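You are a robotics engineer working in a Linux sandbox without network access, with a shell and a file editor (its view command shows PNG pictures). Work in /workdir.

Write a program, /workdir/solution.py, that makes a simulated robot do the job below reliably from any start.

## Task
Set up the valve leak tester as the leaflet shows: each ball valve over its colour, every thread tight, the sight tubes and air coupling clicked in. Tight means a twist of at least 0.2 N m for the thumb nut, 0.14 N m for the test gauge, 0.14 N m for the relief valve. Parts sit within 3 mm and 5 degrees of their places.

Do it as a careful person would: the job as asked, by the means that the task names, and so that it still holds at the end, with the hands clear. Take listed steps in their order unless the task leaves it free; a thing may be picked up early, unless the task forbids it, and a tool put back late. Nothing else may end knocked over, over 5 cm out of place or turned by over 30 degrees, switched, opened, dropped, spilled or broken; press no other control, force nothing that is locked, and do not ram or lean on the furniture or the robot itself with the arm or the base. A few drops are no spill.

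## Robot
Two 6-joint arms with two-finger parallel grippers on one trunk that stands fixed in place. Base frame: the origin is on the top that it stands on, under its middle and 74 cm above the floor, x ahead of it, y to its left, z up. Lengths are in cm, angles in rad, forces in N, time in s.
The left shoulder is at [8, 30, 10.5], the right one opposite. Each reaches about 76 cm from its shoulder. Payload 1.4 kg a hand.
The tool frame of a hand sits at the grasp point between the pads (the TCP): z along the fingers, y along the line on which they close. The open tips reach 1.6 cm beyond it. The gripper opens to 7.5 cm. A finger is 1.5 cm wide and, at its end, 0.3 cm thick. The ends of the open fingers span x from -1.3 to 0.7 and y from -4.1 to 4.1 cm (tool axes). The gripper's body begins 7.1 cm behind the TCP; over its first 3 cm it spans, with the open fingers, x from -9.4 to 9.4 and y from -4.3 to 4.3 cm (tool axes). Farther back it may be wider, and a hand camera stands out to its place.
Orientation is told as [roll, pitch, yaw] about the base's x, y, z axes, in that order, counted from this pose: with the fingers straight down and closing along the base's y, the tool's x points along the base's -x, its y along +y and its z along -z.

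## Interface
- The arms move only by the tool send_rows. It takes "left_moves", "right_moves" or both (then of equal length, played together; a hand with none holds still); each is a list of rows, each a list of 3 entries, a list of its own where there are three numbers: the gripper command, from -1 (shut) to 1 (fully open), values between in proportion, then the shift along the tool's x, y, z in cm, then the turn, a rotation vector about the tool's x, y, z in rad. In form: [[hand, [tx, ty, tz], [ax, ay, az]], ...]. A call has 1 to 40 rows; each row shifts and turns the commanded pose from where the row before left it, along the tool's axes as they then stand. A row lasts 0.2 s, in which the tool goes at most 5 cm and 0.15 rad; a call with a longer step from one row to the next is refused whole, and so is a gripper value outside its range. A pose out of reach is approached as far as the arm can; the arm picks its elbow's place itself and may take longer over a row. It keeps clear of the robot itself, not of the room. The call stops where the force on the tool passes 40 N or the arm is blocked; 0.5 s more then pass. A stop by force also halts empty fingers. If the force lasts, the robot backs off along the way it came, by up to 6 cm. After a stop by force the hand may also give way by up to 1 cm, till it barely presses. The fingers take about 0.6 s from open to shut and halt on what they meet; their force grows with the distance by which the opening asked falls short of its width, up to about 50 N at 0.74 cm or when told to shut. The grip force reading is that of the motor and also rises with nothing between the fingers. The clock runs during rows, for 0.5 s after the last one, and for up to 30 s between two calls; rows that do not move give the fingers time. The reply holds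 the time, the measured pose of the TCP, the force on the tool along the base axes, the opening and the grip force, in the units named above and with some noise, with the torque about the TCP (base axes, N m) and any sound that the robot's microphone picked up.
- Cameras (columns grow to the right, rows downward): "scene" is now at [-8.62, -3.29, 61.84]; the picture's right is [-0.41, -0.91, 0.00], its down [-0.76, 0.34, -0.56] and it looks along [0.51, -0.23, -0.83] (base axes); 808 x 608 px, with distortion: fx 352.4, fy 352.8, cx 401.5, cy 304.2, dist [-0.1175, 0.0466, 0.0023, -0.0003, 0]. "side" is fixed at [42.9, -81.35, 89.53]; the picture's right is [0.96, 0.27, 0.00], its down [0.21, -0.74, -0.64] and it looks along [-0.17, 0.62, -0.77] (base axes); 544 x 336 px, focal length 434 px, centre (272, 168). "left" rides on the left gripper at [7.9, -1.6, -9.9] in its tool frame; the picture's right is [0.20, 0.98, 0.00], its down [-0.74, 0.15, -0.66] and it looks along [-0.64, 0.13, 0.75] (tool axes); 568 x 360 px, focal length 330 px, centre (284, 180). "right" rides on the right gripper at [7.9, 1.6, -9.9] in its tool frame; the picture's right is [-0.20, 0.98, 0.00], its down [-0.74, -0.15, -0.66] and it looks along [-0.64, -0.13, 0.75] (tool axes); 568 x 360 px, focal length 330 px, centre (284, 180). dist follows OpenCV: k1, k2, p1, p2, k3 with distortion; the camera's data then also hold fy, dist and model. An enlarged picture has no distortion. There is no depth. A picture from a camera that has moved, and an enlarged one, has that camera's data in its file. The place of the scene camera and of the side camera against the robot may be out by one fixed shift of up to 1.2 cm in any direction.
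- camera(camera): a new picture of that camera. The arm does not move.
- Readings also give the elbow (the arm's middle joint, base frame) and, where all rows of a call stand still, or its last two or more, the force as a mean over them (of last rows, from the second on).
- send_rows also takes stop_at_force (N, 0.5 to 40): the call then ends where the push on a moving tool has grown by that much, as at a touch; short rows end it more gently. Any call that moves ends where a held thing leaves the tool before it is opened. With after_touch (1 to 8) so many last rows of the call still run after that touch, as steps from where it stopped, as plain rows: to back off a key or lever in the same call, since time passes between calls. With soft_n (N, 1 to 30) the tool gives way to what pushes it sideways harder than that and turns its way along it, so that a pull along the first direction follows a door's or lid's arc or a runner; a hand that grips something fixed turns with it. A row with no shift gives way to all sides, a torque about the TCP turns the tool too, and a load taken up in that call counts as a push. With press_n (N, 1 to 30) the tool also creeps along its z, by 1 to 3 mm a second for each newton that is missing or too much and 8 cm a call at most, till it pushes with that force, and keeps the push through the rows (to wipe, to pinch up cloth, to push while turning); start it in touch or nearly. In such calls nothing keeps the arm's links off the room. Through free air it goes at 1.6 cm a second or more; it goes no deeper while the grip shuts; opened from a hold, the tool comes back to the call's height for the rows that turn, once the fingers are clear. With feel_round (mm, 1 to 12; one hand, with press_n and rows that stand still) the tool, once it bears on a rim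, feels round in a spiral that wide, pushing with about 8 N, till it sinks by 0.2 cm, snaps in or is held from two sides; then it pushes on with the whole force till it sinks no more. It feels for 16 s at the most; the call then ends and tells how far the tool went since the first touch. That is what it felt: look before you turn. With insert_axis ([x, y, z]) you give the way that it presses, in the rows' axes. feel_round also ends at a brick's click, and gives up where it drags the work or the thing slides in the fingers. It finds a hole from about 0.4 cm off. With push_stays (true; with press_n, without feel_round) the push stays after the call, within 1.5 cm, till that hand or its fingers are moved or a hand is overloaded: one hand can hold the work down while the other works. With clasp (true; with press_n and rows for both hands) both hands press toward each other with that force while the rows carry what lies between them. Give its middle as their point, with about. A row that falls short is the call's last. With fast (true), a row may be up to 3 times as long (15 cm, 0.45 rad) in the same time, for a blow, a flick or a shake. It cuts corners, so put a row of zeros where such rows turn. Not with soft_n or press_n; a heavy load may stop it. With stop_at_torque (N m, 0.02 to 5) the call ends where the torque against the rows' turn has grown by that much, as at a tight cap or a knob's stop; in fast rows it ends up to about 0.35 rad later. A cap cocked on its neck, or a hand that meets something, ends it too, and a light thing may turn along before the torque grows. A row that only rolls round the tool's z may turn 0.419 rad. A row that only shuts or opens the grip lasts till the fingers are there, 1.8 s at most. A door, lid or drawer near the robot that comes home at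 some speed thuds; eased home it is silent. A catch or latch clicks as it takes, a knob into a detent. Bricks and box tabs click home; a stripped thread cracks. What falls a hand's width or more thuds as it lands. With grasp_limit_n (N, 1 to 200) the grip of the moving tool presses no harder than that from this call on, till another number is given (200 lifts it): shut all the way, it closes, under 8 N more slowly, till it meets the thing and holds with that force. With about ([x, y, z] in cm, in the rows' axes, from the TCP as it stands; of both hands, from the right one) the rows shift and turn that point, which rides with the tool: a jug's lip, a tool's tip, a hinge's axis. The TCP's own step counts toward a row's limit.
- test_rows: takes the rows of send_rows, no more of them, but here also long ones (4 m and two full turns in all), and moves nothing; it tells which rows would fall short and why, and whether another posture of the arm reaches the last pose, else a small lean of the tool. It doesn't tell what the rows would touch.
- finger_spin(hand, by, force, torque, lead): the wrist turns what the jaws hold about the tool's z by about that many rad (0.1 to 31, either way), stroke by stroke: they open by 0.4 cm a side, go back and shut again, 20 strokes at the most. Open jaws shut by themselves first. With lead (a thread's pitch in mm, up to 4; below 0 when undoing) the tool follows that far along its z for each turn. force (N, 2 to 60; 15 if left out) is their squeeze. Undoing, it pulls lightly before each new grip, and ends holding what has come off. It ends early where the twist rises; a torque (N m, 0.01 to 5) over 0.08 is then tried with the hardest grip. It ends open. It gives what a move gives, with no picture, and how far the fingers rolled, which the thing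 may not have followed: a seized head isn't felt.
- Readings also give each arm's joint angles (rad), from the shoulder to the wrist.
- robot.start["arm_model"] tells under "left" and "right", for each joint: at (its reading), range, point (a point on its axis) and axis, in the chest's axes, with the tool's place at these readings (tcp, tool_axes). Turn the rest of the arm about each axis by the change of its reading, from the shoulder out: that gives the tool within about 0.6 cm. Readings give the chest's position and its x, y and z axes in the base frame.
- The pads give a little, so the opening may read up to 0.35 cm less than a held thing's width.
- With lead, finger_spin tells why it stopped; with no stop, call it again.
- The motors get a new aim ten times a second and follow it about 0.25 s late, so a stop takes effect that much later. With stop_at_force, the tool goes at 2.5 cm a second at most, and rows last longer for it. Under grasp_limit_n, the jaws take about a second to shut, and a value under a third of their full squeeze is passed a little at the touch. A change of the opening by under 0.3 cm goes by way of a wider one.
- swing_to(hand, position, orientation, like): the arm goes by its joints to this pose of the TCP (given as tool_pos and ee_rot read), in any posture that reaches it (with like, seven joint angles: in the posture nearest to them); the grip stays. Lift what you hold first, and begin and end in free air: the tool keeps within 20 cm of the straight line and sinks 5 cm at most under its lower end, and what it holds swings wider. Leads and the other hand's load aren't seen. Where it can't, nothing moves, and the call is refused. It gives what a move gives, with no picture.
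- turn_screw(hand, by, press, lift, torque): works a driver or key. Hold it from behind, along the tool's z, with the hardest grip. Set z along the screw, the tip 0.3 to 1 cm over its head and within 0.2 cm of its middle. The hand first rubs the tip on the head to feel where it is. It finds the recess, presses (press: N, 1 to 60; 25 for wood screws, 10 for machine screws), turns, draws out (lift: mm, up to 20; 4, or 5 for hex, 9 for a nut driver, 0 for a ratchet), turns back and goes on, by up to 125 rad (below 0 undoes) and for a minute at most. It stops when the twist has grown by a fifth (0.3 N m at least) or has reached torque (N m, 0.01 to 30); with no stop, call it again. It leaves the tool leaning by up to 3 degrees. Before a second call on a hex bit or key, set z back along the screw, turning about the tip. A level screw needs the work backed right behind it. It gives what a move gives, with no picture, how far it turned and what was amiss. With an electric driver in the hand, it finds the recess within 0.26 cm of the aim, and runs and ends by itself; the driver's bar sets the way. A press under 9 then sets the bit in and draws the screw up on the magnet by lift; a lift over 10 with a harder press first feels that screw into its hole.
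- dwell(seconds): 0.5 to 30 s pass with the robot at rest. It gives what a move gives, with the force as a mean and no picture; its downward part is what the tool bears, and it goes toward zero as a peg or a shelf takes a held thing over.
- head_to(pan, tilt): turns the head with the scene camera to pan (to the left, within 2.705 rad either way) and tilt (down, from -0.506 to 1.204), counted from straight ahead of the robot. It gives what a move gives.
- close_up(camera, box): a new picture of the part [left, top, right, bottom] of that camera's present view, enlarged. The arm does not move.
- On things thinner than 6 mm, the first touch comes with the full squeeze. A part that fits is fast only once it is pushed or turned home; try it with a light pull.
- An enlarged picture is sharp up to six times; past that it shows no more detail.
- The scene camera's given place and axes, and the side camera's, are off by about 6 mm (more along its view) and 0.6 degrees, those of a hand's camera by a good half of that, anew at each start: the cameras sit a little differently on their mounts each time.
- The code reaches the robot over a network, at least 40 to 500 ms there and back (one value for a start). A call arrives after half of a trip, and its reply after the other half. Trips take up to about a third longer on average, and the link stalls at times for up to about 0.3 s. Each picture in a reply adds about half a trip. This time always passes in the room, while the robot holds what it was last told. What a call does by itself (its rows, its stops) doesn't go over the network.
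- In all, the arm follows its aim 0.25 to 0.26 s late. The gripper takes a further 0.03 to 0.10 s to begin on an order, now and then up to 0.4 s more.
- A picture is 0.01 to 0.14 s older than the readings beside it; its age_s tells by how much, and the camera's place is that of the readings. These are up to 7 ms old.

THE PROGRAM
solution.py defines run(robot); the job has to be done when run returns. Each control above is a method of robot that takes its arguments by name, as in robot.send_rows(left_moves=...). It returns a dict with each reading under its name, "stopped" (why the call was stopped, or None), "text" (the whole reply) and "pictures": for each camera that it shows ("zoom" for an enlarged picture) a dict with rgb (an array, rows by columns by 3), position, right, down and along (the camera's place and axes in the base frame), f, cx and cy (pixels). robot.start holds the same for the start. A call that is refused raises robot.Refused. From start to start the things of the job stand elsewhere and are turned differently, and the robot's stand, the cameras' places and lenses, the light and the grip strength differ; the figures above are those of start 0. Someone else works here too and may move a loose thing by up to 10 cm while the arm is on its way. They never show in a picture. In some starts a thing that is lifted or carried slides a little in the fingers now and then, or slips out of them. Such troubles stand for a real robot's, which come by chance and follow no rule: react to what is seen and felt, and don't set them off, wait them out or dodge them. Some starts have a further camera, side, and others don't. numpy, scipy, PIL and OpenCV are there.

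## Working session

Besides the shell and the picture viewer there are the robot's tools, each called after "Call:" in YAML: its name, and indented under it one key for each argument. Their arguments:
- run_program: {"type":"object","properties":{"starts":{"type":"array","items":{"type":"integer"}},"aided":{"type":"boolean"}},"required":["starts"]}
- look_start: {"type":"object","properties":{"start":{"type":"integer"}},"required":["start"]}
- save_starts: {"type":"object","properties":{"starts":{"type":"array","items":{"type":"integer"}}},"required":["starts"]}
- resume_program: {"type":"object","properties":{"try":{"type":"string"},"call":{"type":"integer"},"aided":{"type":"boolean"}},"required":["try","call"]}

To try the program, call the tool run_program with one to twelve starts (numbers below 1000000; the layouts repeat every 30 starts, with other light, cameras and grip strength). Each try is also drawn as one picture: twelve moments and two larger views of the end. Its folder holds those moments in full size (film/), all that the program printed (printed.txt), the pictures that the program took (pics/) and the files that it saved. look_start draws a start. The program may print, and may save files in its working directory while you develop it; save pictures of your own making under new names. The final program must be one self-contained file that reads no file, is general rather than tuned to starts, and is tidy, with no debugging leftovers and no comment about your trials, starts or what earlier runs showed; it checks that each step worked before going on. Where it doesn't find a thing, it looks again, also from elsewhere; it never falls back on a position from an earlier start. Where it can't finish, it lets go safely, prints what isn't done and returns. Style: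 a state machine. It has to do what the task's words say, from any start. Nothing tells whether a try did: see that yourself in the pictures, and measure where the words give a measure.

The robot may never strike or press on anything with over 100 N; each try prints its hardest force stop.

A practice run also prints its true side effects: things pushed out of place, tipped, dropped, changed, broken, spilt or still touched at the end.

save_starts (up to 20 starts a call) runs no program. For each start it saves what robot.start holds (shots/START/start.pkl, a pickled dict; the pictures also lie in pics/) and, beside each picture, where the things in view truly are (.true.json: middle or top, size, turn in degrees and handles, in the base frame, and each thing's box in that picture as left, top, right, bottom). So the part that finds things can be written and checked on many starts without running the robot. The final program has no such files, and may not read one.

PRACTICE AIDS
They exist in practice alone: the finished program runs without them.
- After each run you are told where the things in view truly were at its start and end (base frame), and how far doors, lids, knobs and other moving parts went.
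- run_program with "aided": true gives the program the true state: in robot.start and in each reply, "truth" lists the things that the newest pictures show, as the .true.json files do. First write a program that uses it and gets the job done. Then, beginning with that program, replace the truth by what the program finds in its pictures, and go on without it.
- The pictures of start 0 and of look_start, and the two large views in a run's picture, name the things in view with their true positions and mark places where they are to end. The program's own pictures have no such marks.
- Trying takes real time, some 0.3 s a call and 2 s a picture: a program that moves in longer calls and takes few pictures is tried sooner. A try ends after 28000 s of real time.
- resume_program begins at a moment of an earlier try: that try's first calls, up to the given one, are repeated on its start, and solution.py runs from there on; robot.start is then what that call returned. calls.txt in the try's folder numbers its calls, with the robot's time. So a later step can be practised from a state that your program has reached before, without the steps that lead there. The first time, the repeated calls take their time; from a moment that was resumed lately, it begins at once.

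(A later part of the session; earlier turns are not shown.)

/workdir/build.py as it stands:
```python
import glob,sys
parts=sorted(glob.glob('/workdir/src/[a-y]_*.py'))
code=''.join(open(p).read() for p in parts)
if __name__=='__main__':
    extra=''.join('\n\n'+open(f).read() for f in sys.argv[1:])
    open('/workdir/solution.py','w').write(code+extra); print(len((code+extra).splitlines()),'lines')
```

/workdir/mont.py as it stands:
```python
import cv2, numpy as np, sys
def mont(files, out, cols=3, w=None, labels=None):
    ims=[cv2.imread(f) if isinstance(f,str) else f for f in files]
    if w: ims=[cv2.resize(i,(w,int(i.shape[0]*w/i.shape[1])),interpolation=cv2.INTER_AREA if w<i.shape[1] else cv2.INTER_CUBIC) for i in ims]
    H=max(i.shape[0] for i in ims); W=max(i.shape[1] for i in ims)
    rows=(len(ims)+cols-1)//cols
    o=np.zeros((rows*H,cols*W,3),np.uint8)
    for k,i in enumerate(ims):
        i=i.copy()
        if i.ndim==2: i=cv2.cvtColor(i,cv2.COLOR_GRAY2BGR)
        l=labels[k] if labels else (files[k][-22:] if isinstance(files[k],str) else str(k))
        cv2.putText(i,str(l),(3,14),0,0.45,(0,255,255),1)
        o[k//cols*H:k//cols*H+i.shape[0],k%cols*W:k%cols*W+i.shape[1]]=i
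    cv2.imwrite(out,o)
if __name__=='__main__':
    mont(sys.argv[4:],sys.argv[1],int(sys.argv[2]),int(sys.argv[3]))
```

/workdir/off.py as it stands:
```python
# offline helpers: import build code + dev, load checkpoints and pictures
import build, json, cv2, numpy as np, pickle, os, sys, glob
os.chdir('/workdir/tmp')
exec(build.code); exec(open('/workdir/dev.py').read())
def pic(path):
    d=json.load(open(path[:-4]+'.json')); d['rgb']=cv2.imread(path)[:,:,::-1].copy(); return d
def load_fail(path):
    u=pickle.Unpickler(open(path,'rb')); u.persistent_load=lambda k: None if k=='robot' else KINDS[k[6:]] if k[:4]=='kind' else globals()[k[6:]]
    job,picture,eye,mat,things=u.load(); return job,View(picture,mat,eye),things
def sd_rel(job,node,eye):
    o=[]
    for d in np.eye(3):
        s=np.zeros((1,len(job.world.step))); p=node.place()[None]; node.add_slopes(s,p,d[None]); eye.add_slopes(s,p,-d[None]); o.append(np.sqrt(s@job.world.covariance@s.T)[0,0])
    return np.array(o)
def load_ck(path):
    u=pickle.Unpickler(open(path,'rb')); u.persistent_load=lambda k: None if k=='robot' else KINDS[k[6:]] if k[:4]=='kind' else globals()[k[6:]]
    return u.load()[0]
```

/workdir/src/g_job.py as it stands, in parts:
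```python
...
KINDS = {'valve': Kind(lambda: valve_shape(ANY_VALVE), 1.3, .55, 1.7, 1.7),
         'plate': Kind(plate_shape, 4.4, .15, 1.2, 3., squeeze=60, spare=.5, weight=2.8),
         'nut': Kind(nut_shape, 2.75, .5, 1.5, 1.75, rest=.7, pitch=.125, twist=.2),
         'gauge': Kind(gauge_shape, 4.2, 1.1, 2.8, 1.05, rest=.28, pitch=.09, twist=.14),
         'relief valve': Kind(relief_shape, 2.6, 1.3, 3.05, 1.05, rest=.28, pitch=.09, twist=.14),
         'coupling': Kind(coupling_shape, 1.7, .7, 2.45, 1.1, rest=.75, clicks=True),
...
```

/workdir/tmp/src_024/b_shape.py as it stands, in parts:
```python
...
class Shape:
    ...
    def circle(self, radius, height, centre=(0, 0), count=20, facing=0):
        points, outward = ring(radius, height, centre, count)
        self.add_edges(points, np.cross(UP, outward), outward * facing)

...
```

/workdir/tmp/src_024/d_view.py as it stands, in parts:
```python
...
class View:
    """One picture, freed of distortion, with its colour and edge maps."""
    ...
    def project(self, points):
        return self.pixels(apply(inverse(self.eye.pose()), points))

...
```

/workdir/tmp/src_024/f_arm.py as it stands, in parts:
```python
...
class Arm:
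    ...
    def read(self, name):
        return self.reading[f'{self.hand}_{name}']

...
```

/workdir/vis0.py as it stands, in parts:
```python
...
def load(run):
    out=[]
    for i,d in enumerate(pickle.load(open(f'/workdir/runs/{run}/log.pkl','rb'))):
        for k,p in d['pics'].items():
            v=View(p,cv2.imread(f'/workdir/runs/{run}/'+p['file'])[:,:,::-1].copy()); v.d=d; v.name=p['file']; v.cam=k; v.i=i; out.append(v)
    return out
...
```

View /workdir/runs/025_start9/film.png

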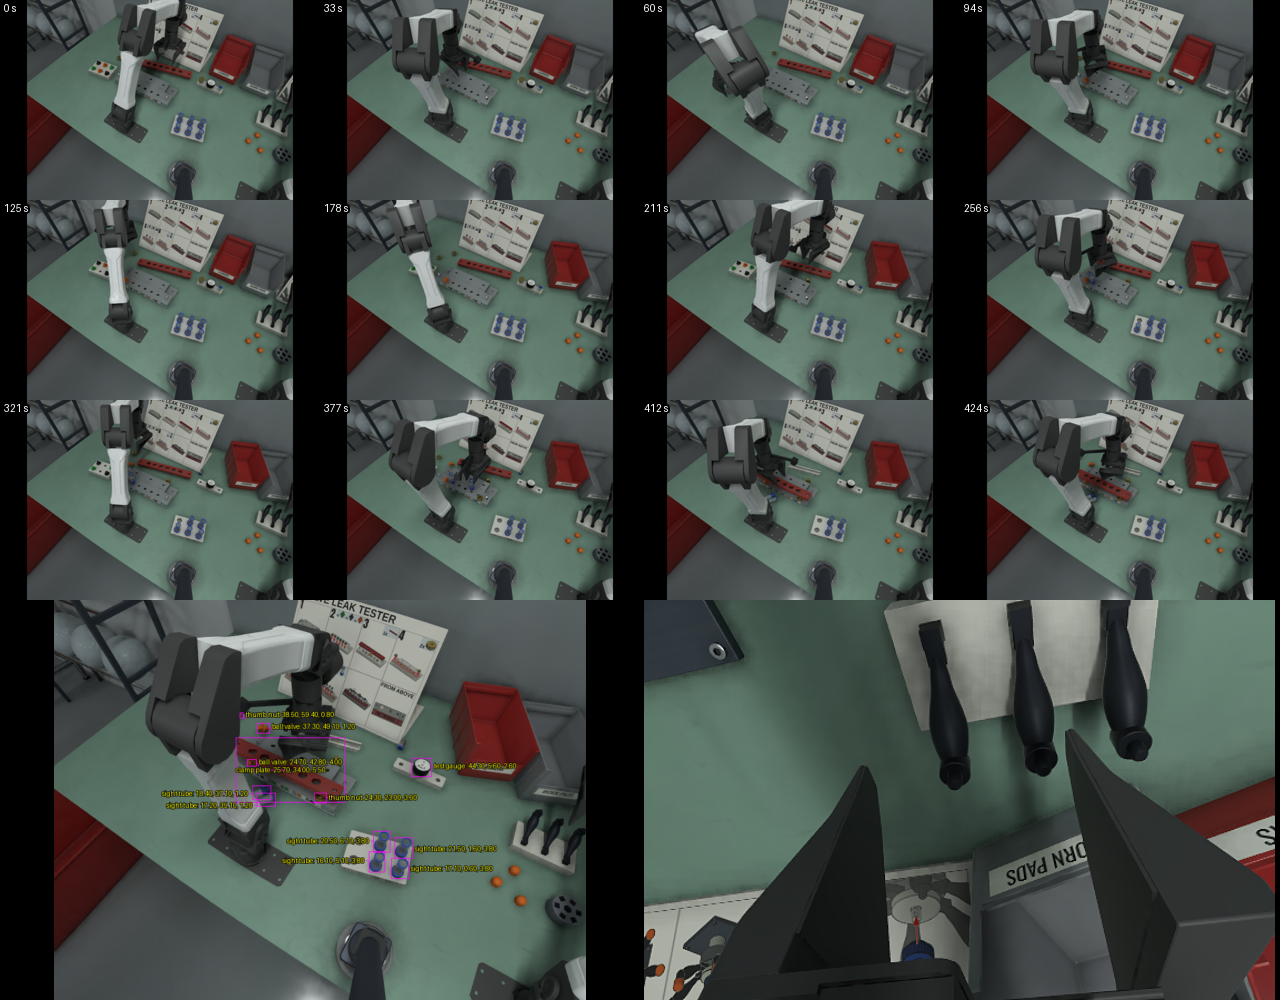

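```bash
cd /workdir && cat >> off.py <<'EOF'
import io
def loads_job(b):
    u=pickle.Unpickler(io.BytesIO(b)); u.persistent_load=lambda k: None if k=='robot' else KINDS[k[6:]] if k[:4]=='kind' else globals()[k[6:]]
    return u.load()
EOF
cat > t12.py <<'EOF'
exec(open('off.py').read())
ims=[]
for n in (9,0,20,12):
    d=pickle.load(open(f'/workdir/runs/025_start{n}/drop_0.pkl','rb')); job=loads_job(d['views'][2][1]); b=job.bench
    v=View(pic(sorted(glob.glob(f'/workdir/runs/025_start{n}/pics/*_scene.png'))[0]),b.mats['scene'],b.scene_camera)
    im=v.rgb[:,:,::-1].copy()
    w=b.walls; 
    for z,c in ((3,(0,255,255)),):
        for p in v.project(w[w[:,2]==z]*[1,1,0]): cv2.circle(im,tuple(p.round().astype(int)),1,c,-1)
    ims.append(im)
cv2.imwrite('/workdir/tmp/m.png',np.vstack([np.hstack(ims[:2]),np.hstack(ims[2:])]))
EOF
python3 t12.py; grep "at \[" runs/025_start9/log.txt | awk -F'[][]' '{print $2, $(NF-1)}' | sed -n 28,36p
```

```text
83 140 43.2  6.2  7.6
86 145 43.2  6.1  7.5
87 147 43.3  6.2  7.5
88 150 43.3  6.2  7.5
93 158 43.2  5.  11.1
94 164 25.8 56.2  6.3
96 166 25.9 56.3  4.7
99 170 26.  56.3  7. 
104 178 26.  56.4 14.9
```

View /workdir/tmp/m.png

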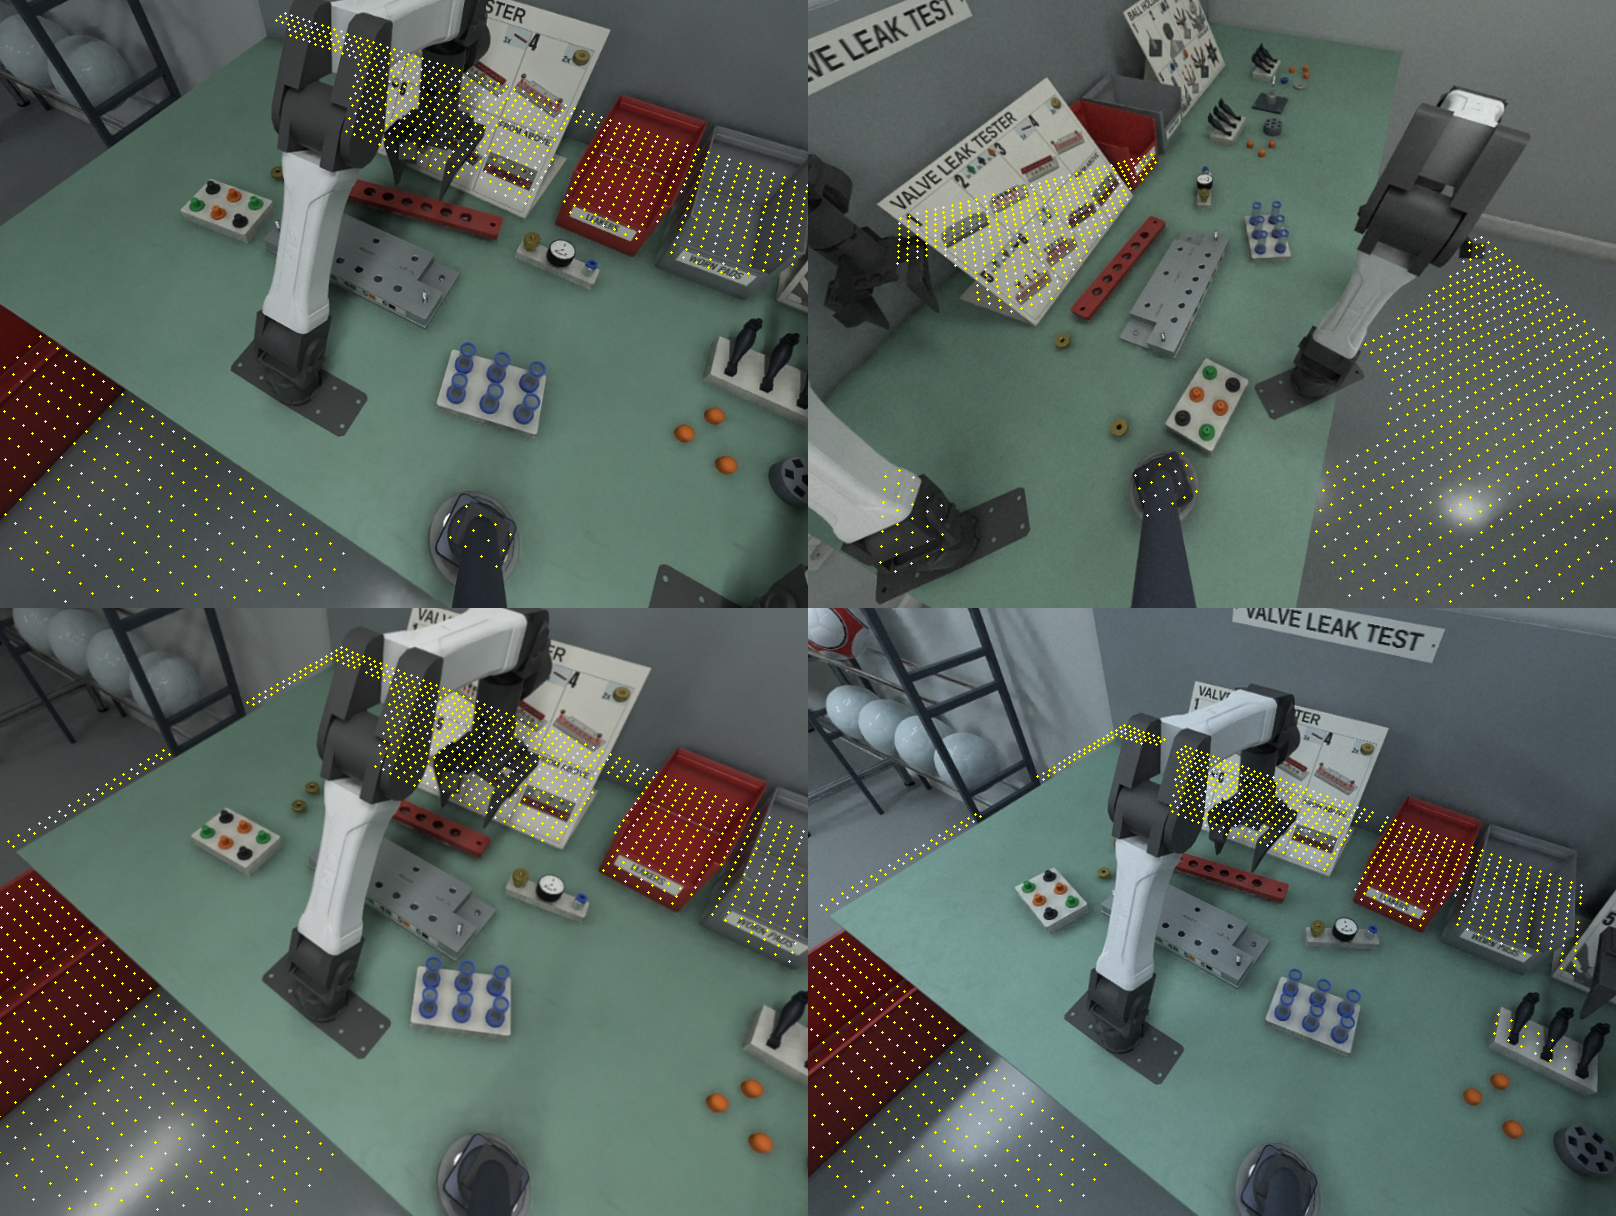

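```bash
cd /workdir && ls runs/025_start9/film; grep "at \[" runs/025_start9/log.txt | awk -F'[][]' '{print $2, $4, $(NF-1)}' | sed -n 19,27p; python3 mont.py tmp/m.png 2 800 $(ls runs/025_start9/film/* | sed -n 5,6p) runs/025_start9/v04{3,4}.jpg
```

```text
00_0s.png
01_33s.png
02_60s.png
03_94s.png
04_125s.png
05_178s.png
06_211s.png
07_256s.png
08_321s.png
09_377s.png
10_412s.png
11_424s.png
58 102 -0.16  0.05 -0.12 35.3 59.7  1.9
61 106  0.02 -0.11 -0.12 35.2 59.7  4.1
66 114 1.79 2.01 0.91 38.4 63.  15.8
69 119  0.02  0.08 -0.06 33.5 54.9 10.4
72 125  0.12 -0.05  0.08 37.3 58.1 10.6
77 131 0.75 0.41 1.03 43.   6.2  8.1
80 134 0.71 0.68 1.14 43.   6.3  8. 
81 136 0.68 0.71 1.15 43.   6.3  8. 
82 138 0.65 0.74 1.16 43.   6.3  8. 
```

View /workdir/tmp/m.png

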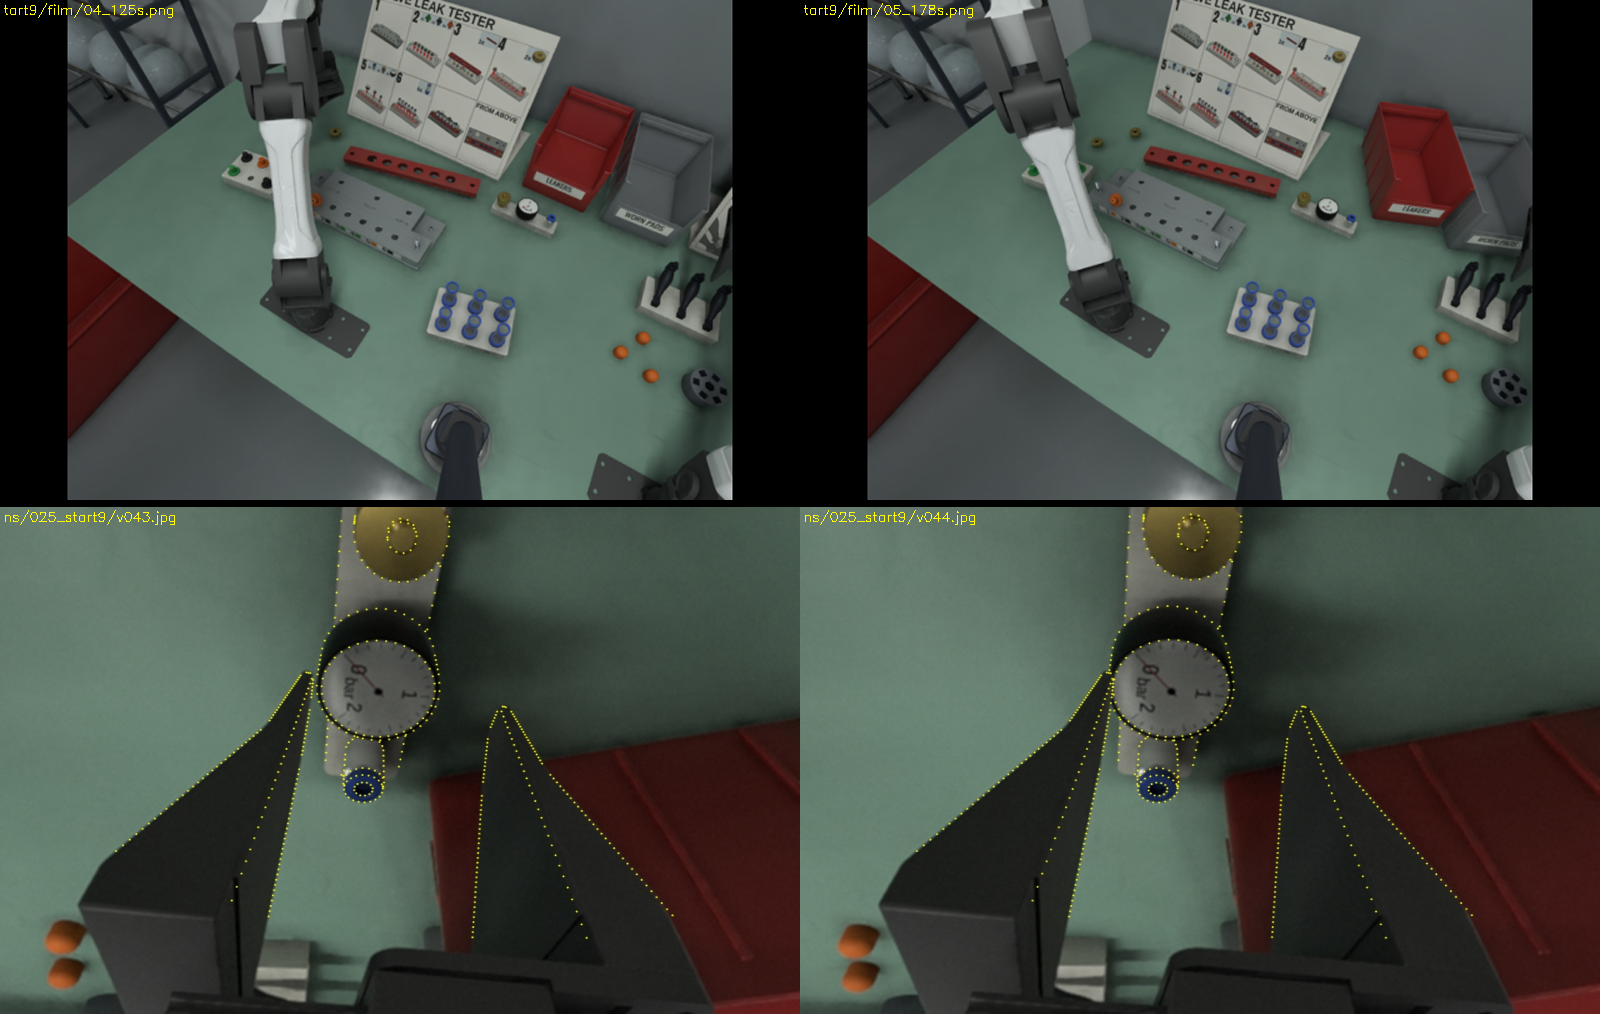

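```bash
cd /workdir && R=runs/025_start; python3 mont.py tmp/m.png 4 440 ${R}0/d3_1.2.png ${R}1/d0_1.2.png ${R}4/d7_-1.2.png ${R}12/d0_1.2.png ${R}1/d8_1.2.png ${R}6/d1_1.2.png ${R}25/d8_1.2.png ${R}9/d8_-1.2.png ${R}3/d2_1.2.png ${R}20/d2_1.2.png ${R}25/d2_-1.2.png ${R}6/d2_-1.2.png ${R}1/d4_1.2.png ${R}2/d4_1.2.png ${R}9/d4_1.2.png ${R}12/d4_1.2.png ${R}2/d6_1.2.png ${R}1/d6_1.2.png ${R}4/d6_1.2.png ${R}25/d6_1.2.png ${R}4/d9_1.2.png ${R}12/d5_-1.2.png ${R}20/d9_1.2.png ${R}19/d9_1.2.png
```

```text
(no output)
```

View /workdir/tmp/m.png

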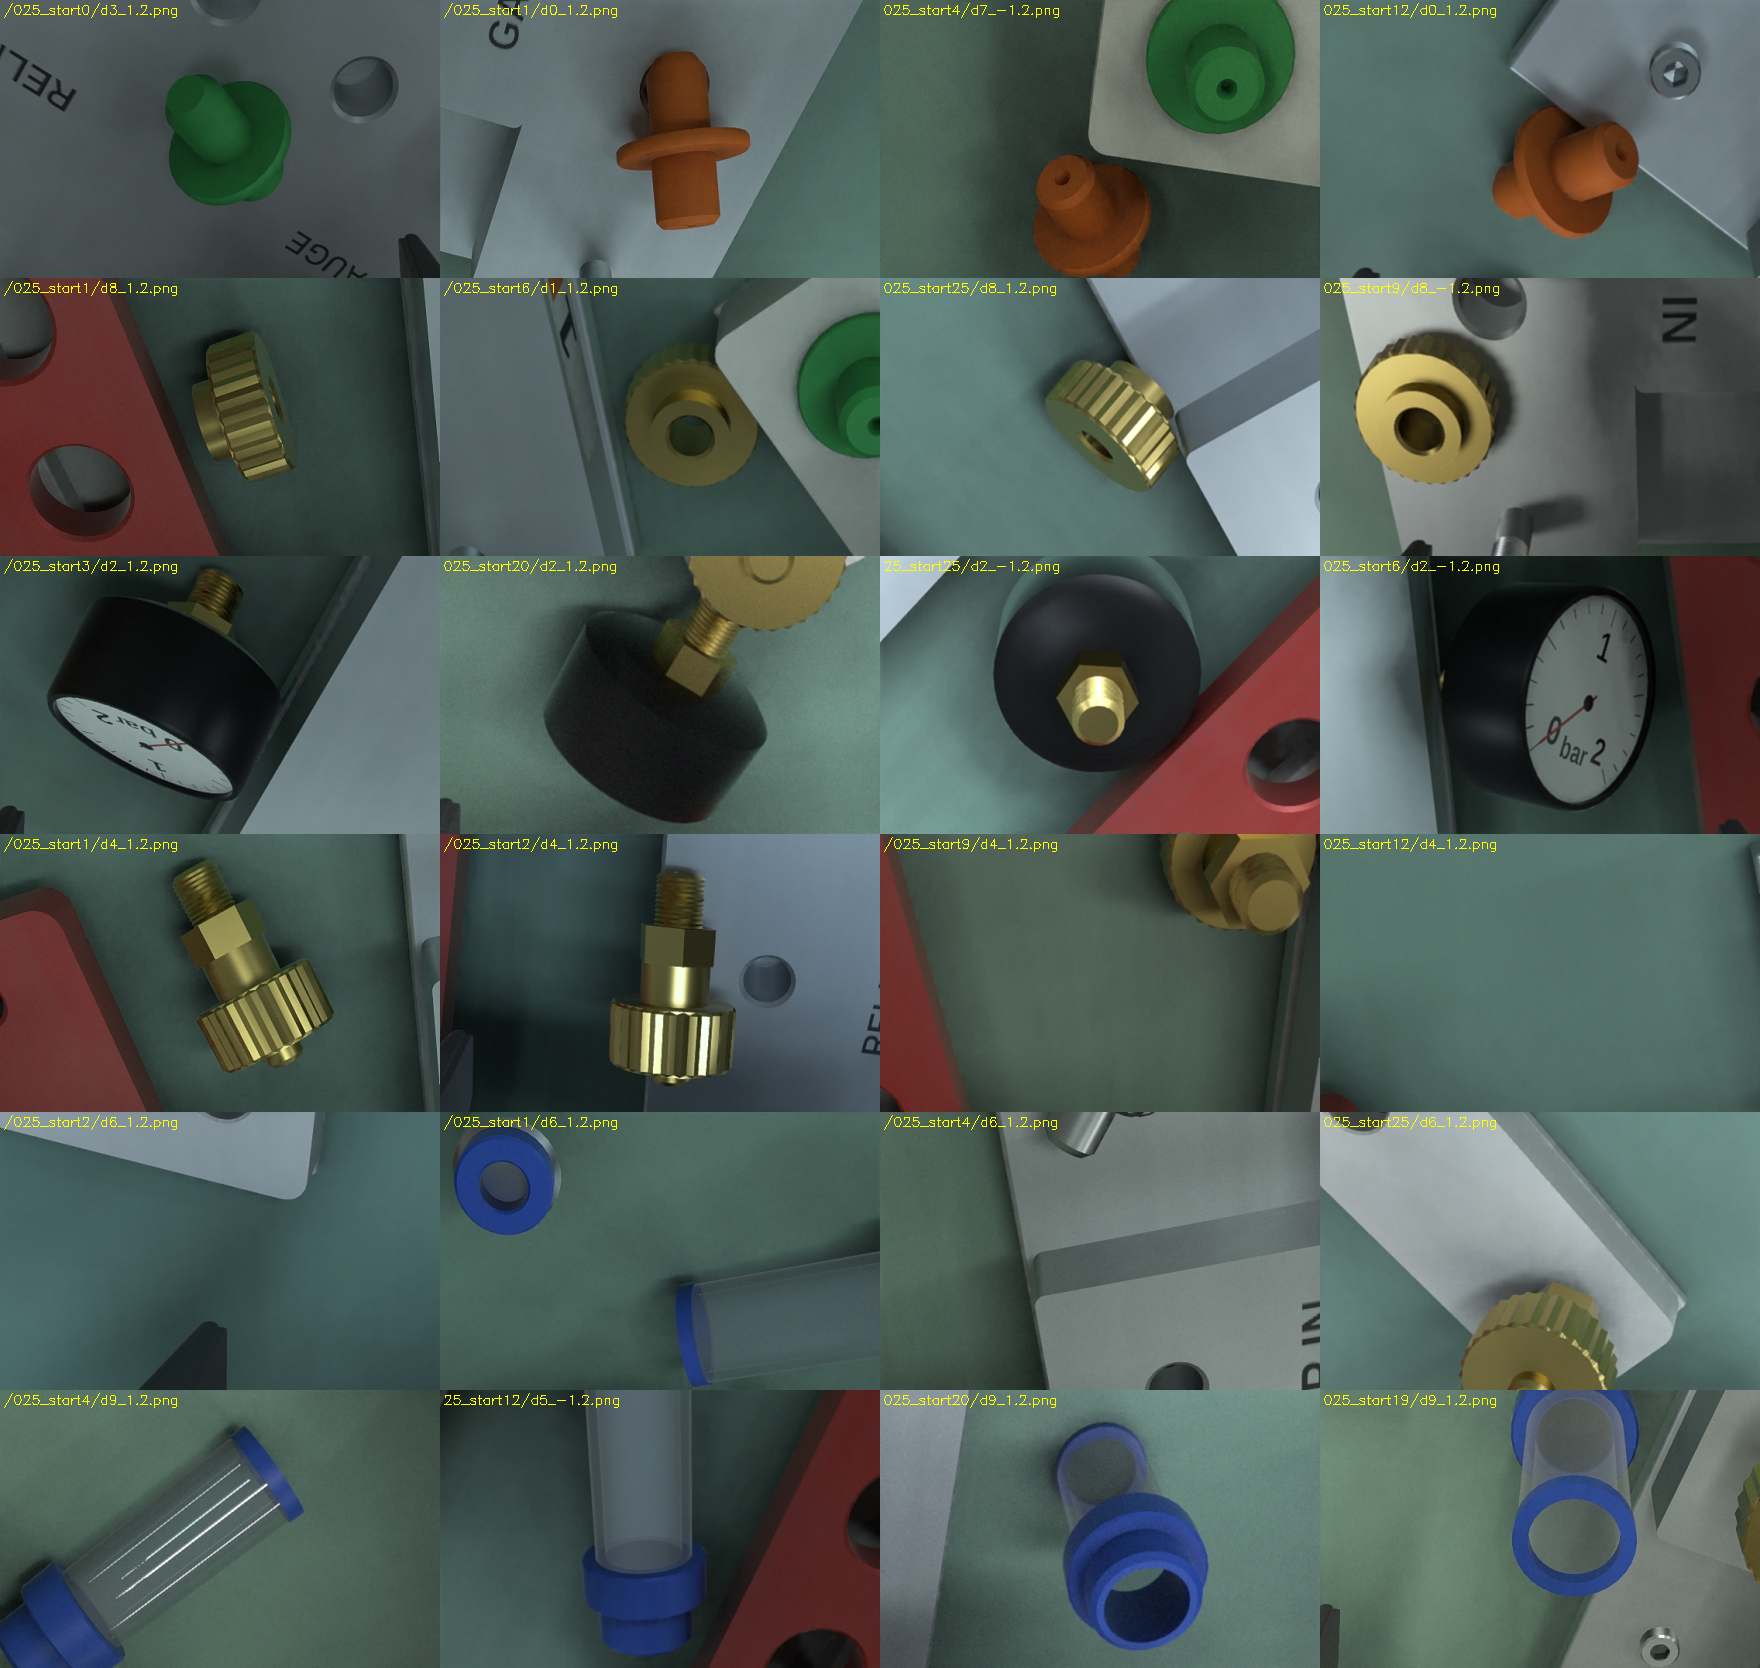

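```bash
cd /workdir && cat > t13.py <<'EOF'
exec(open('off.py').read())
from mont import mont
import re
# zoom pictures that show the coupling / others, for measuring
ims=[];lab=[]
for s in (0,1,2,3,4,9,12,17,19,20,25):
    d=pickle.load(open(f'/workdir/runs/025_start{s}/drop_6.pkl','rb'))
    rgb=d['views'][3][0]['rgb']; ims.append(rgb[:,:,::-1].copy()); lab.append(s)
d=pickle.load(open(f'/workdir/runs/025_start6/drop_10.pkl','rb')); ims.append(d['views'][3][0]['rgb'][:,:,::-1].copy()); lab.append('plate')
mont(ims,'/workdir/tmp/m.png',4,470,lab)
S={}
for f in glob.glob('/workdir/runs/025_start*/drop_*.pkl'):
    for t in pickle.load(open(f,'rb'))['all']:
        if t['tilt']==0: S.setdefault(t['name'],set()).add(tuple(t['size']))
print(S)
EOF
PYTHONPATH=/workdir python3 t13.py
```

```text
Traceback (most recent call last):
  File "/workdir/t13.py", line 1, in <module>
    exec(open('off.py').read())
    ~~~~^^^^^^^^^^^^^^^^^^^^^^^
  File "<string>", line 2, in <module>
ModuleNotFoundError: No module named 'cv2'
```

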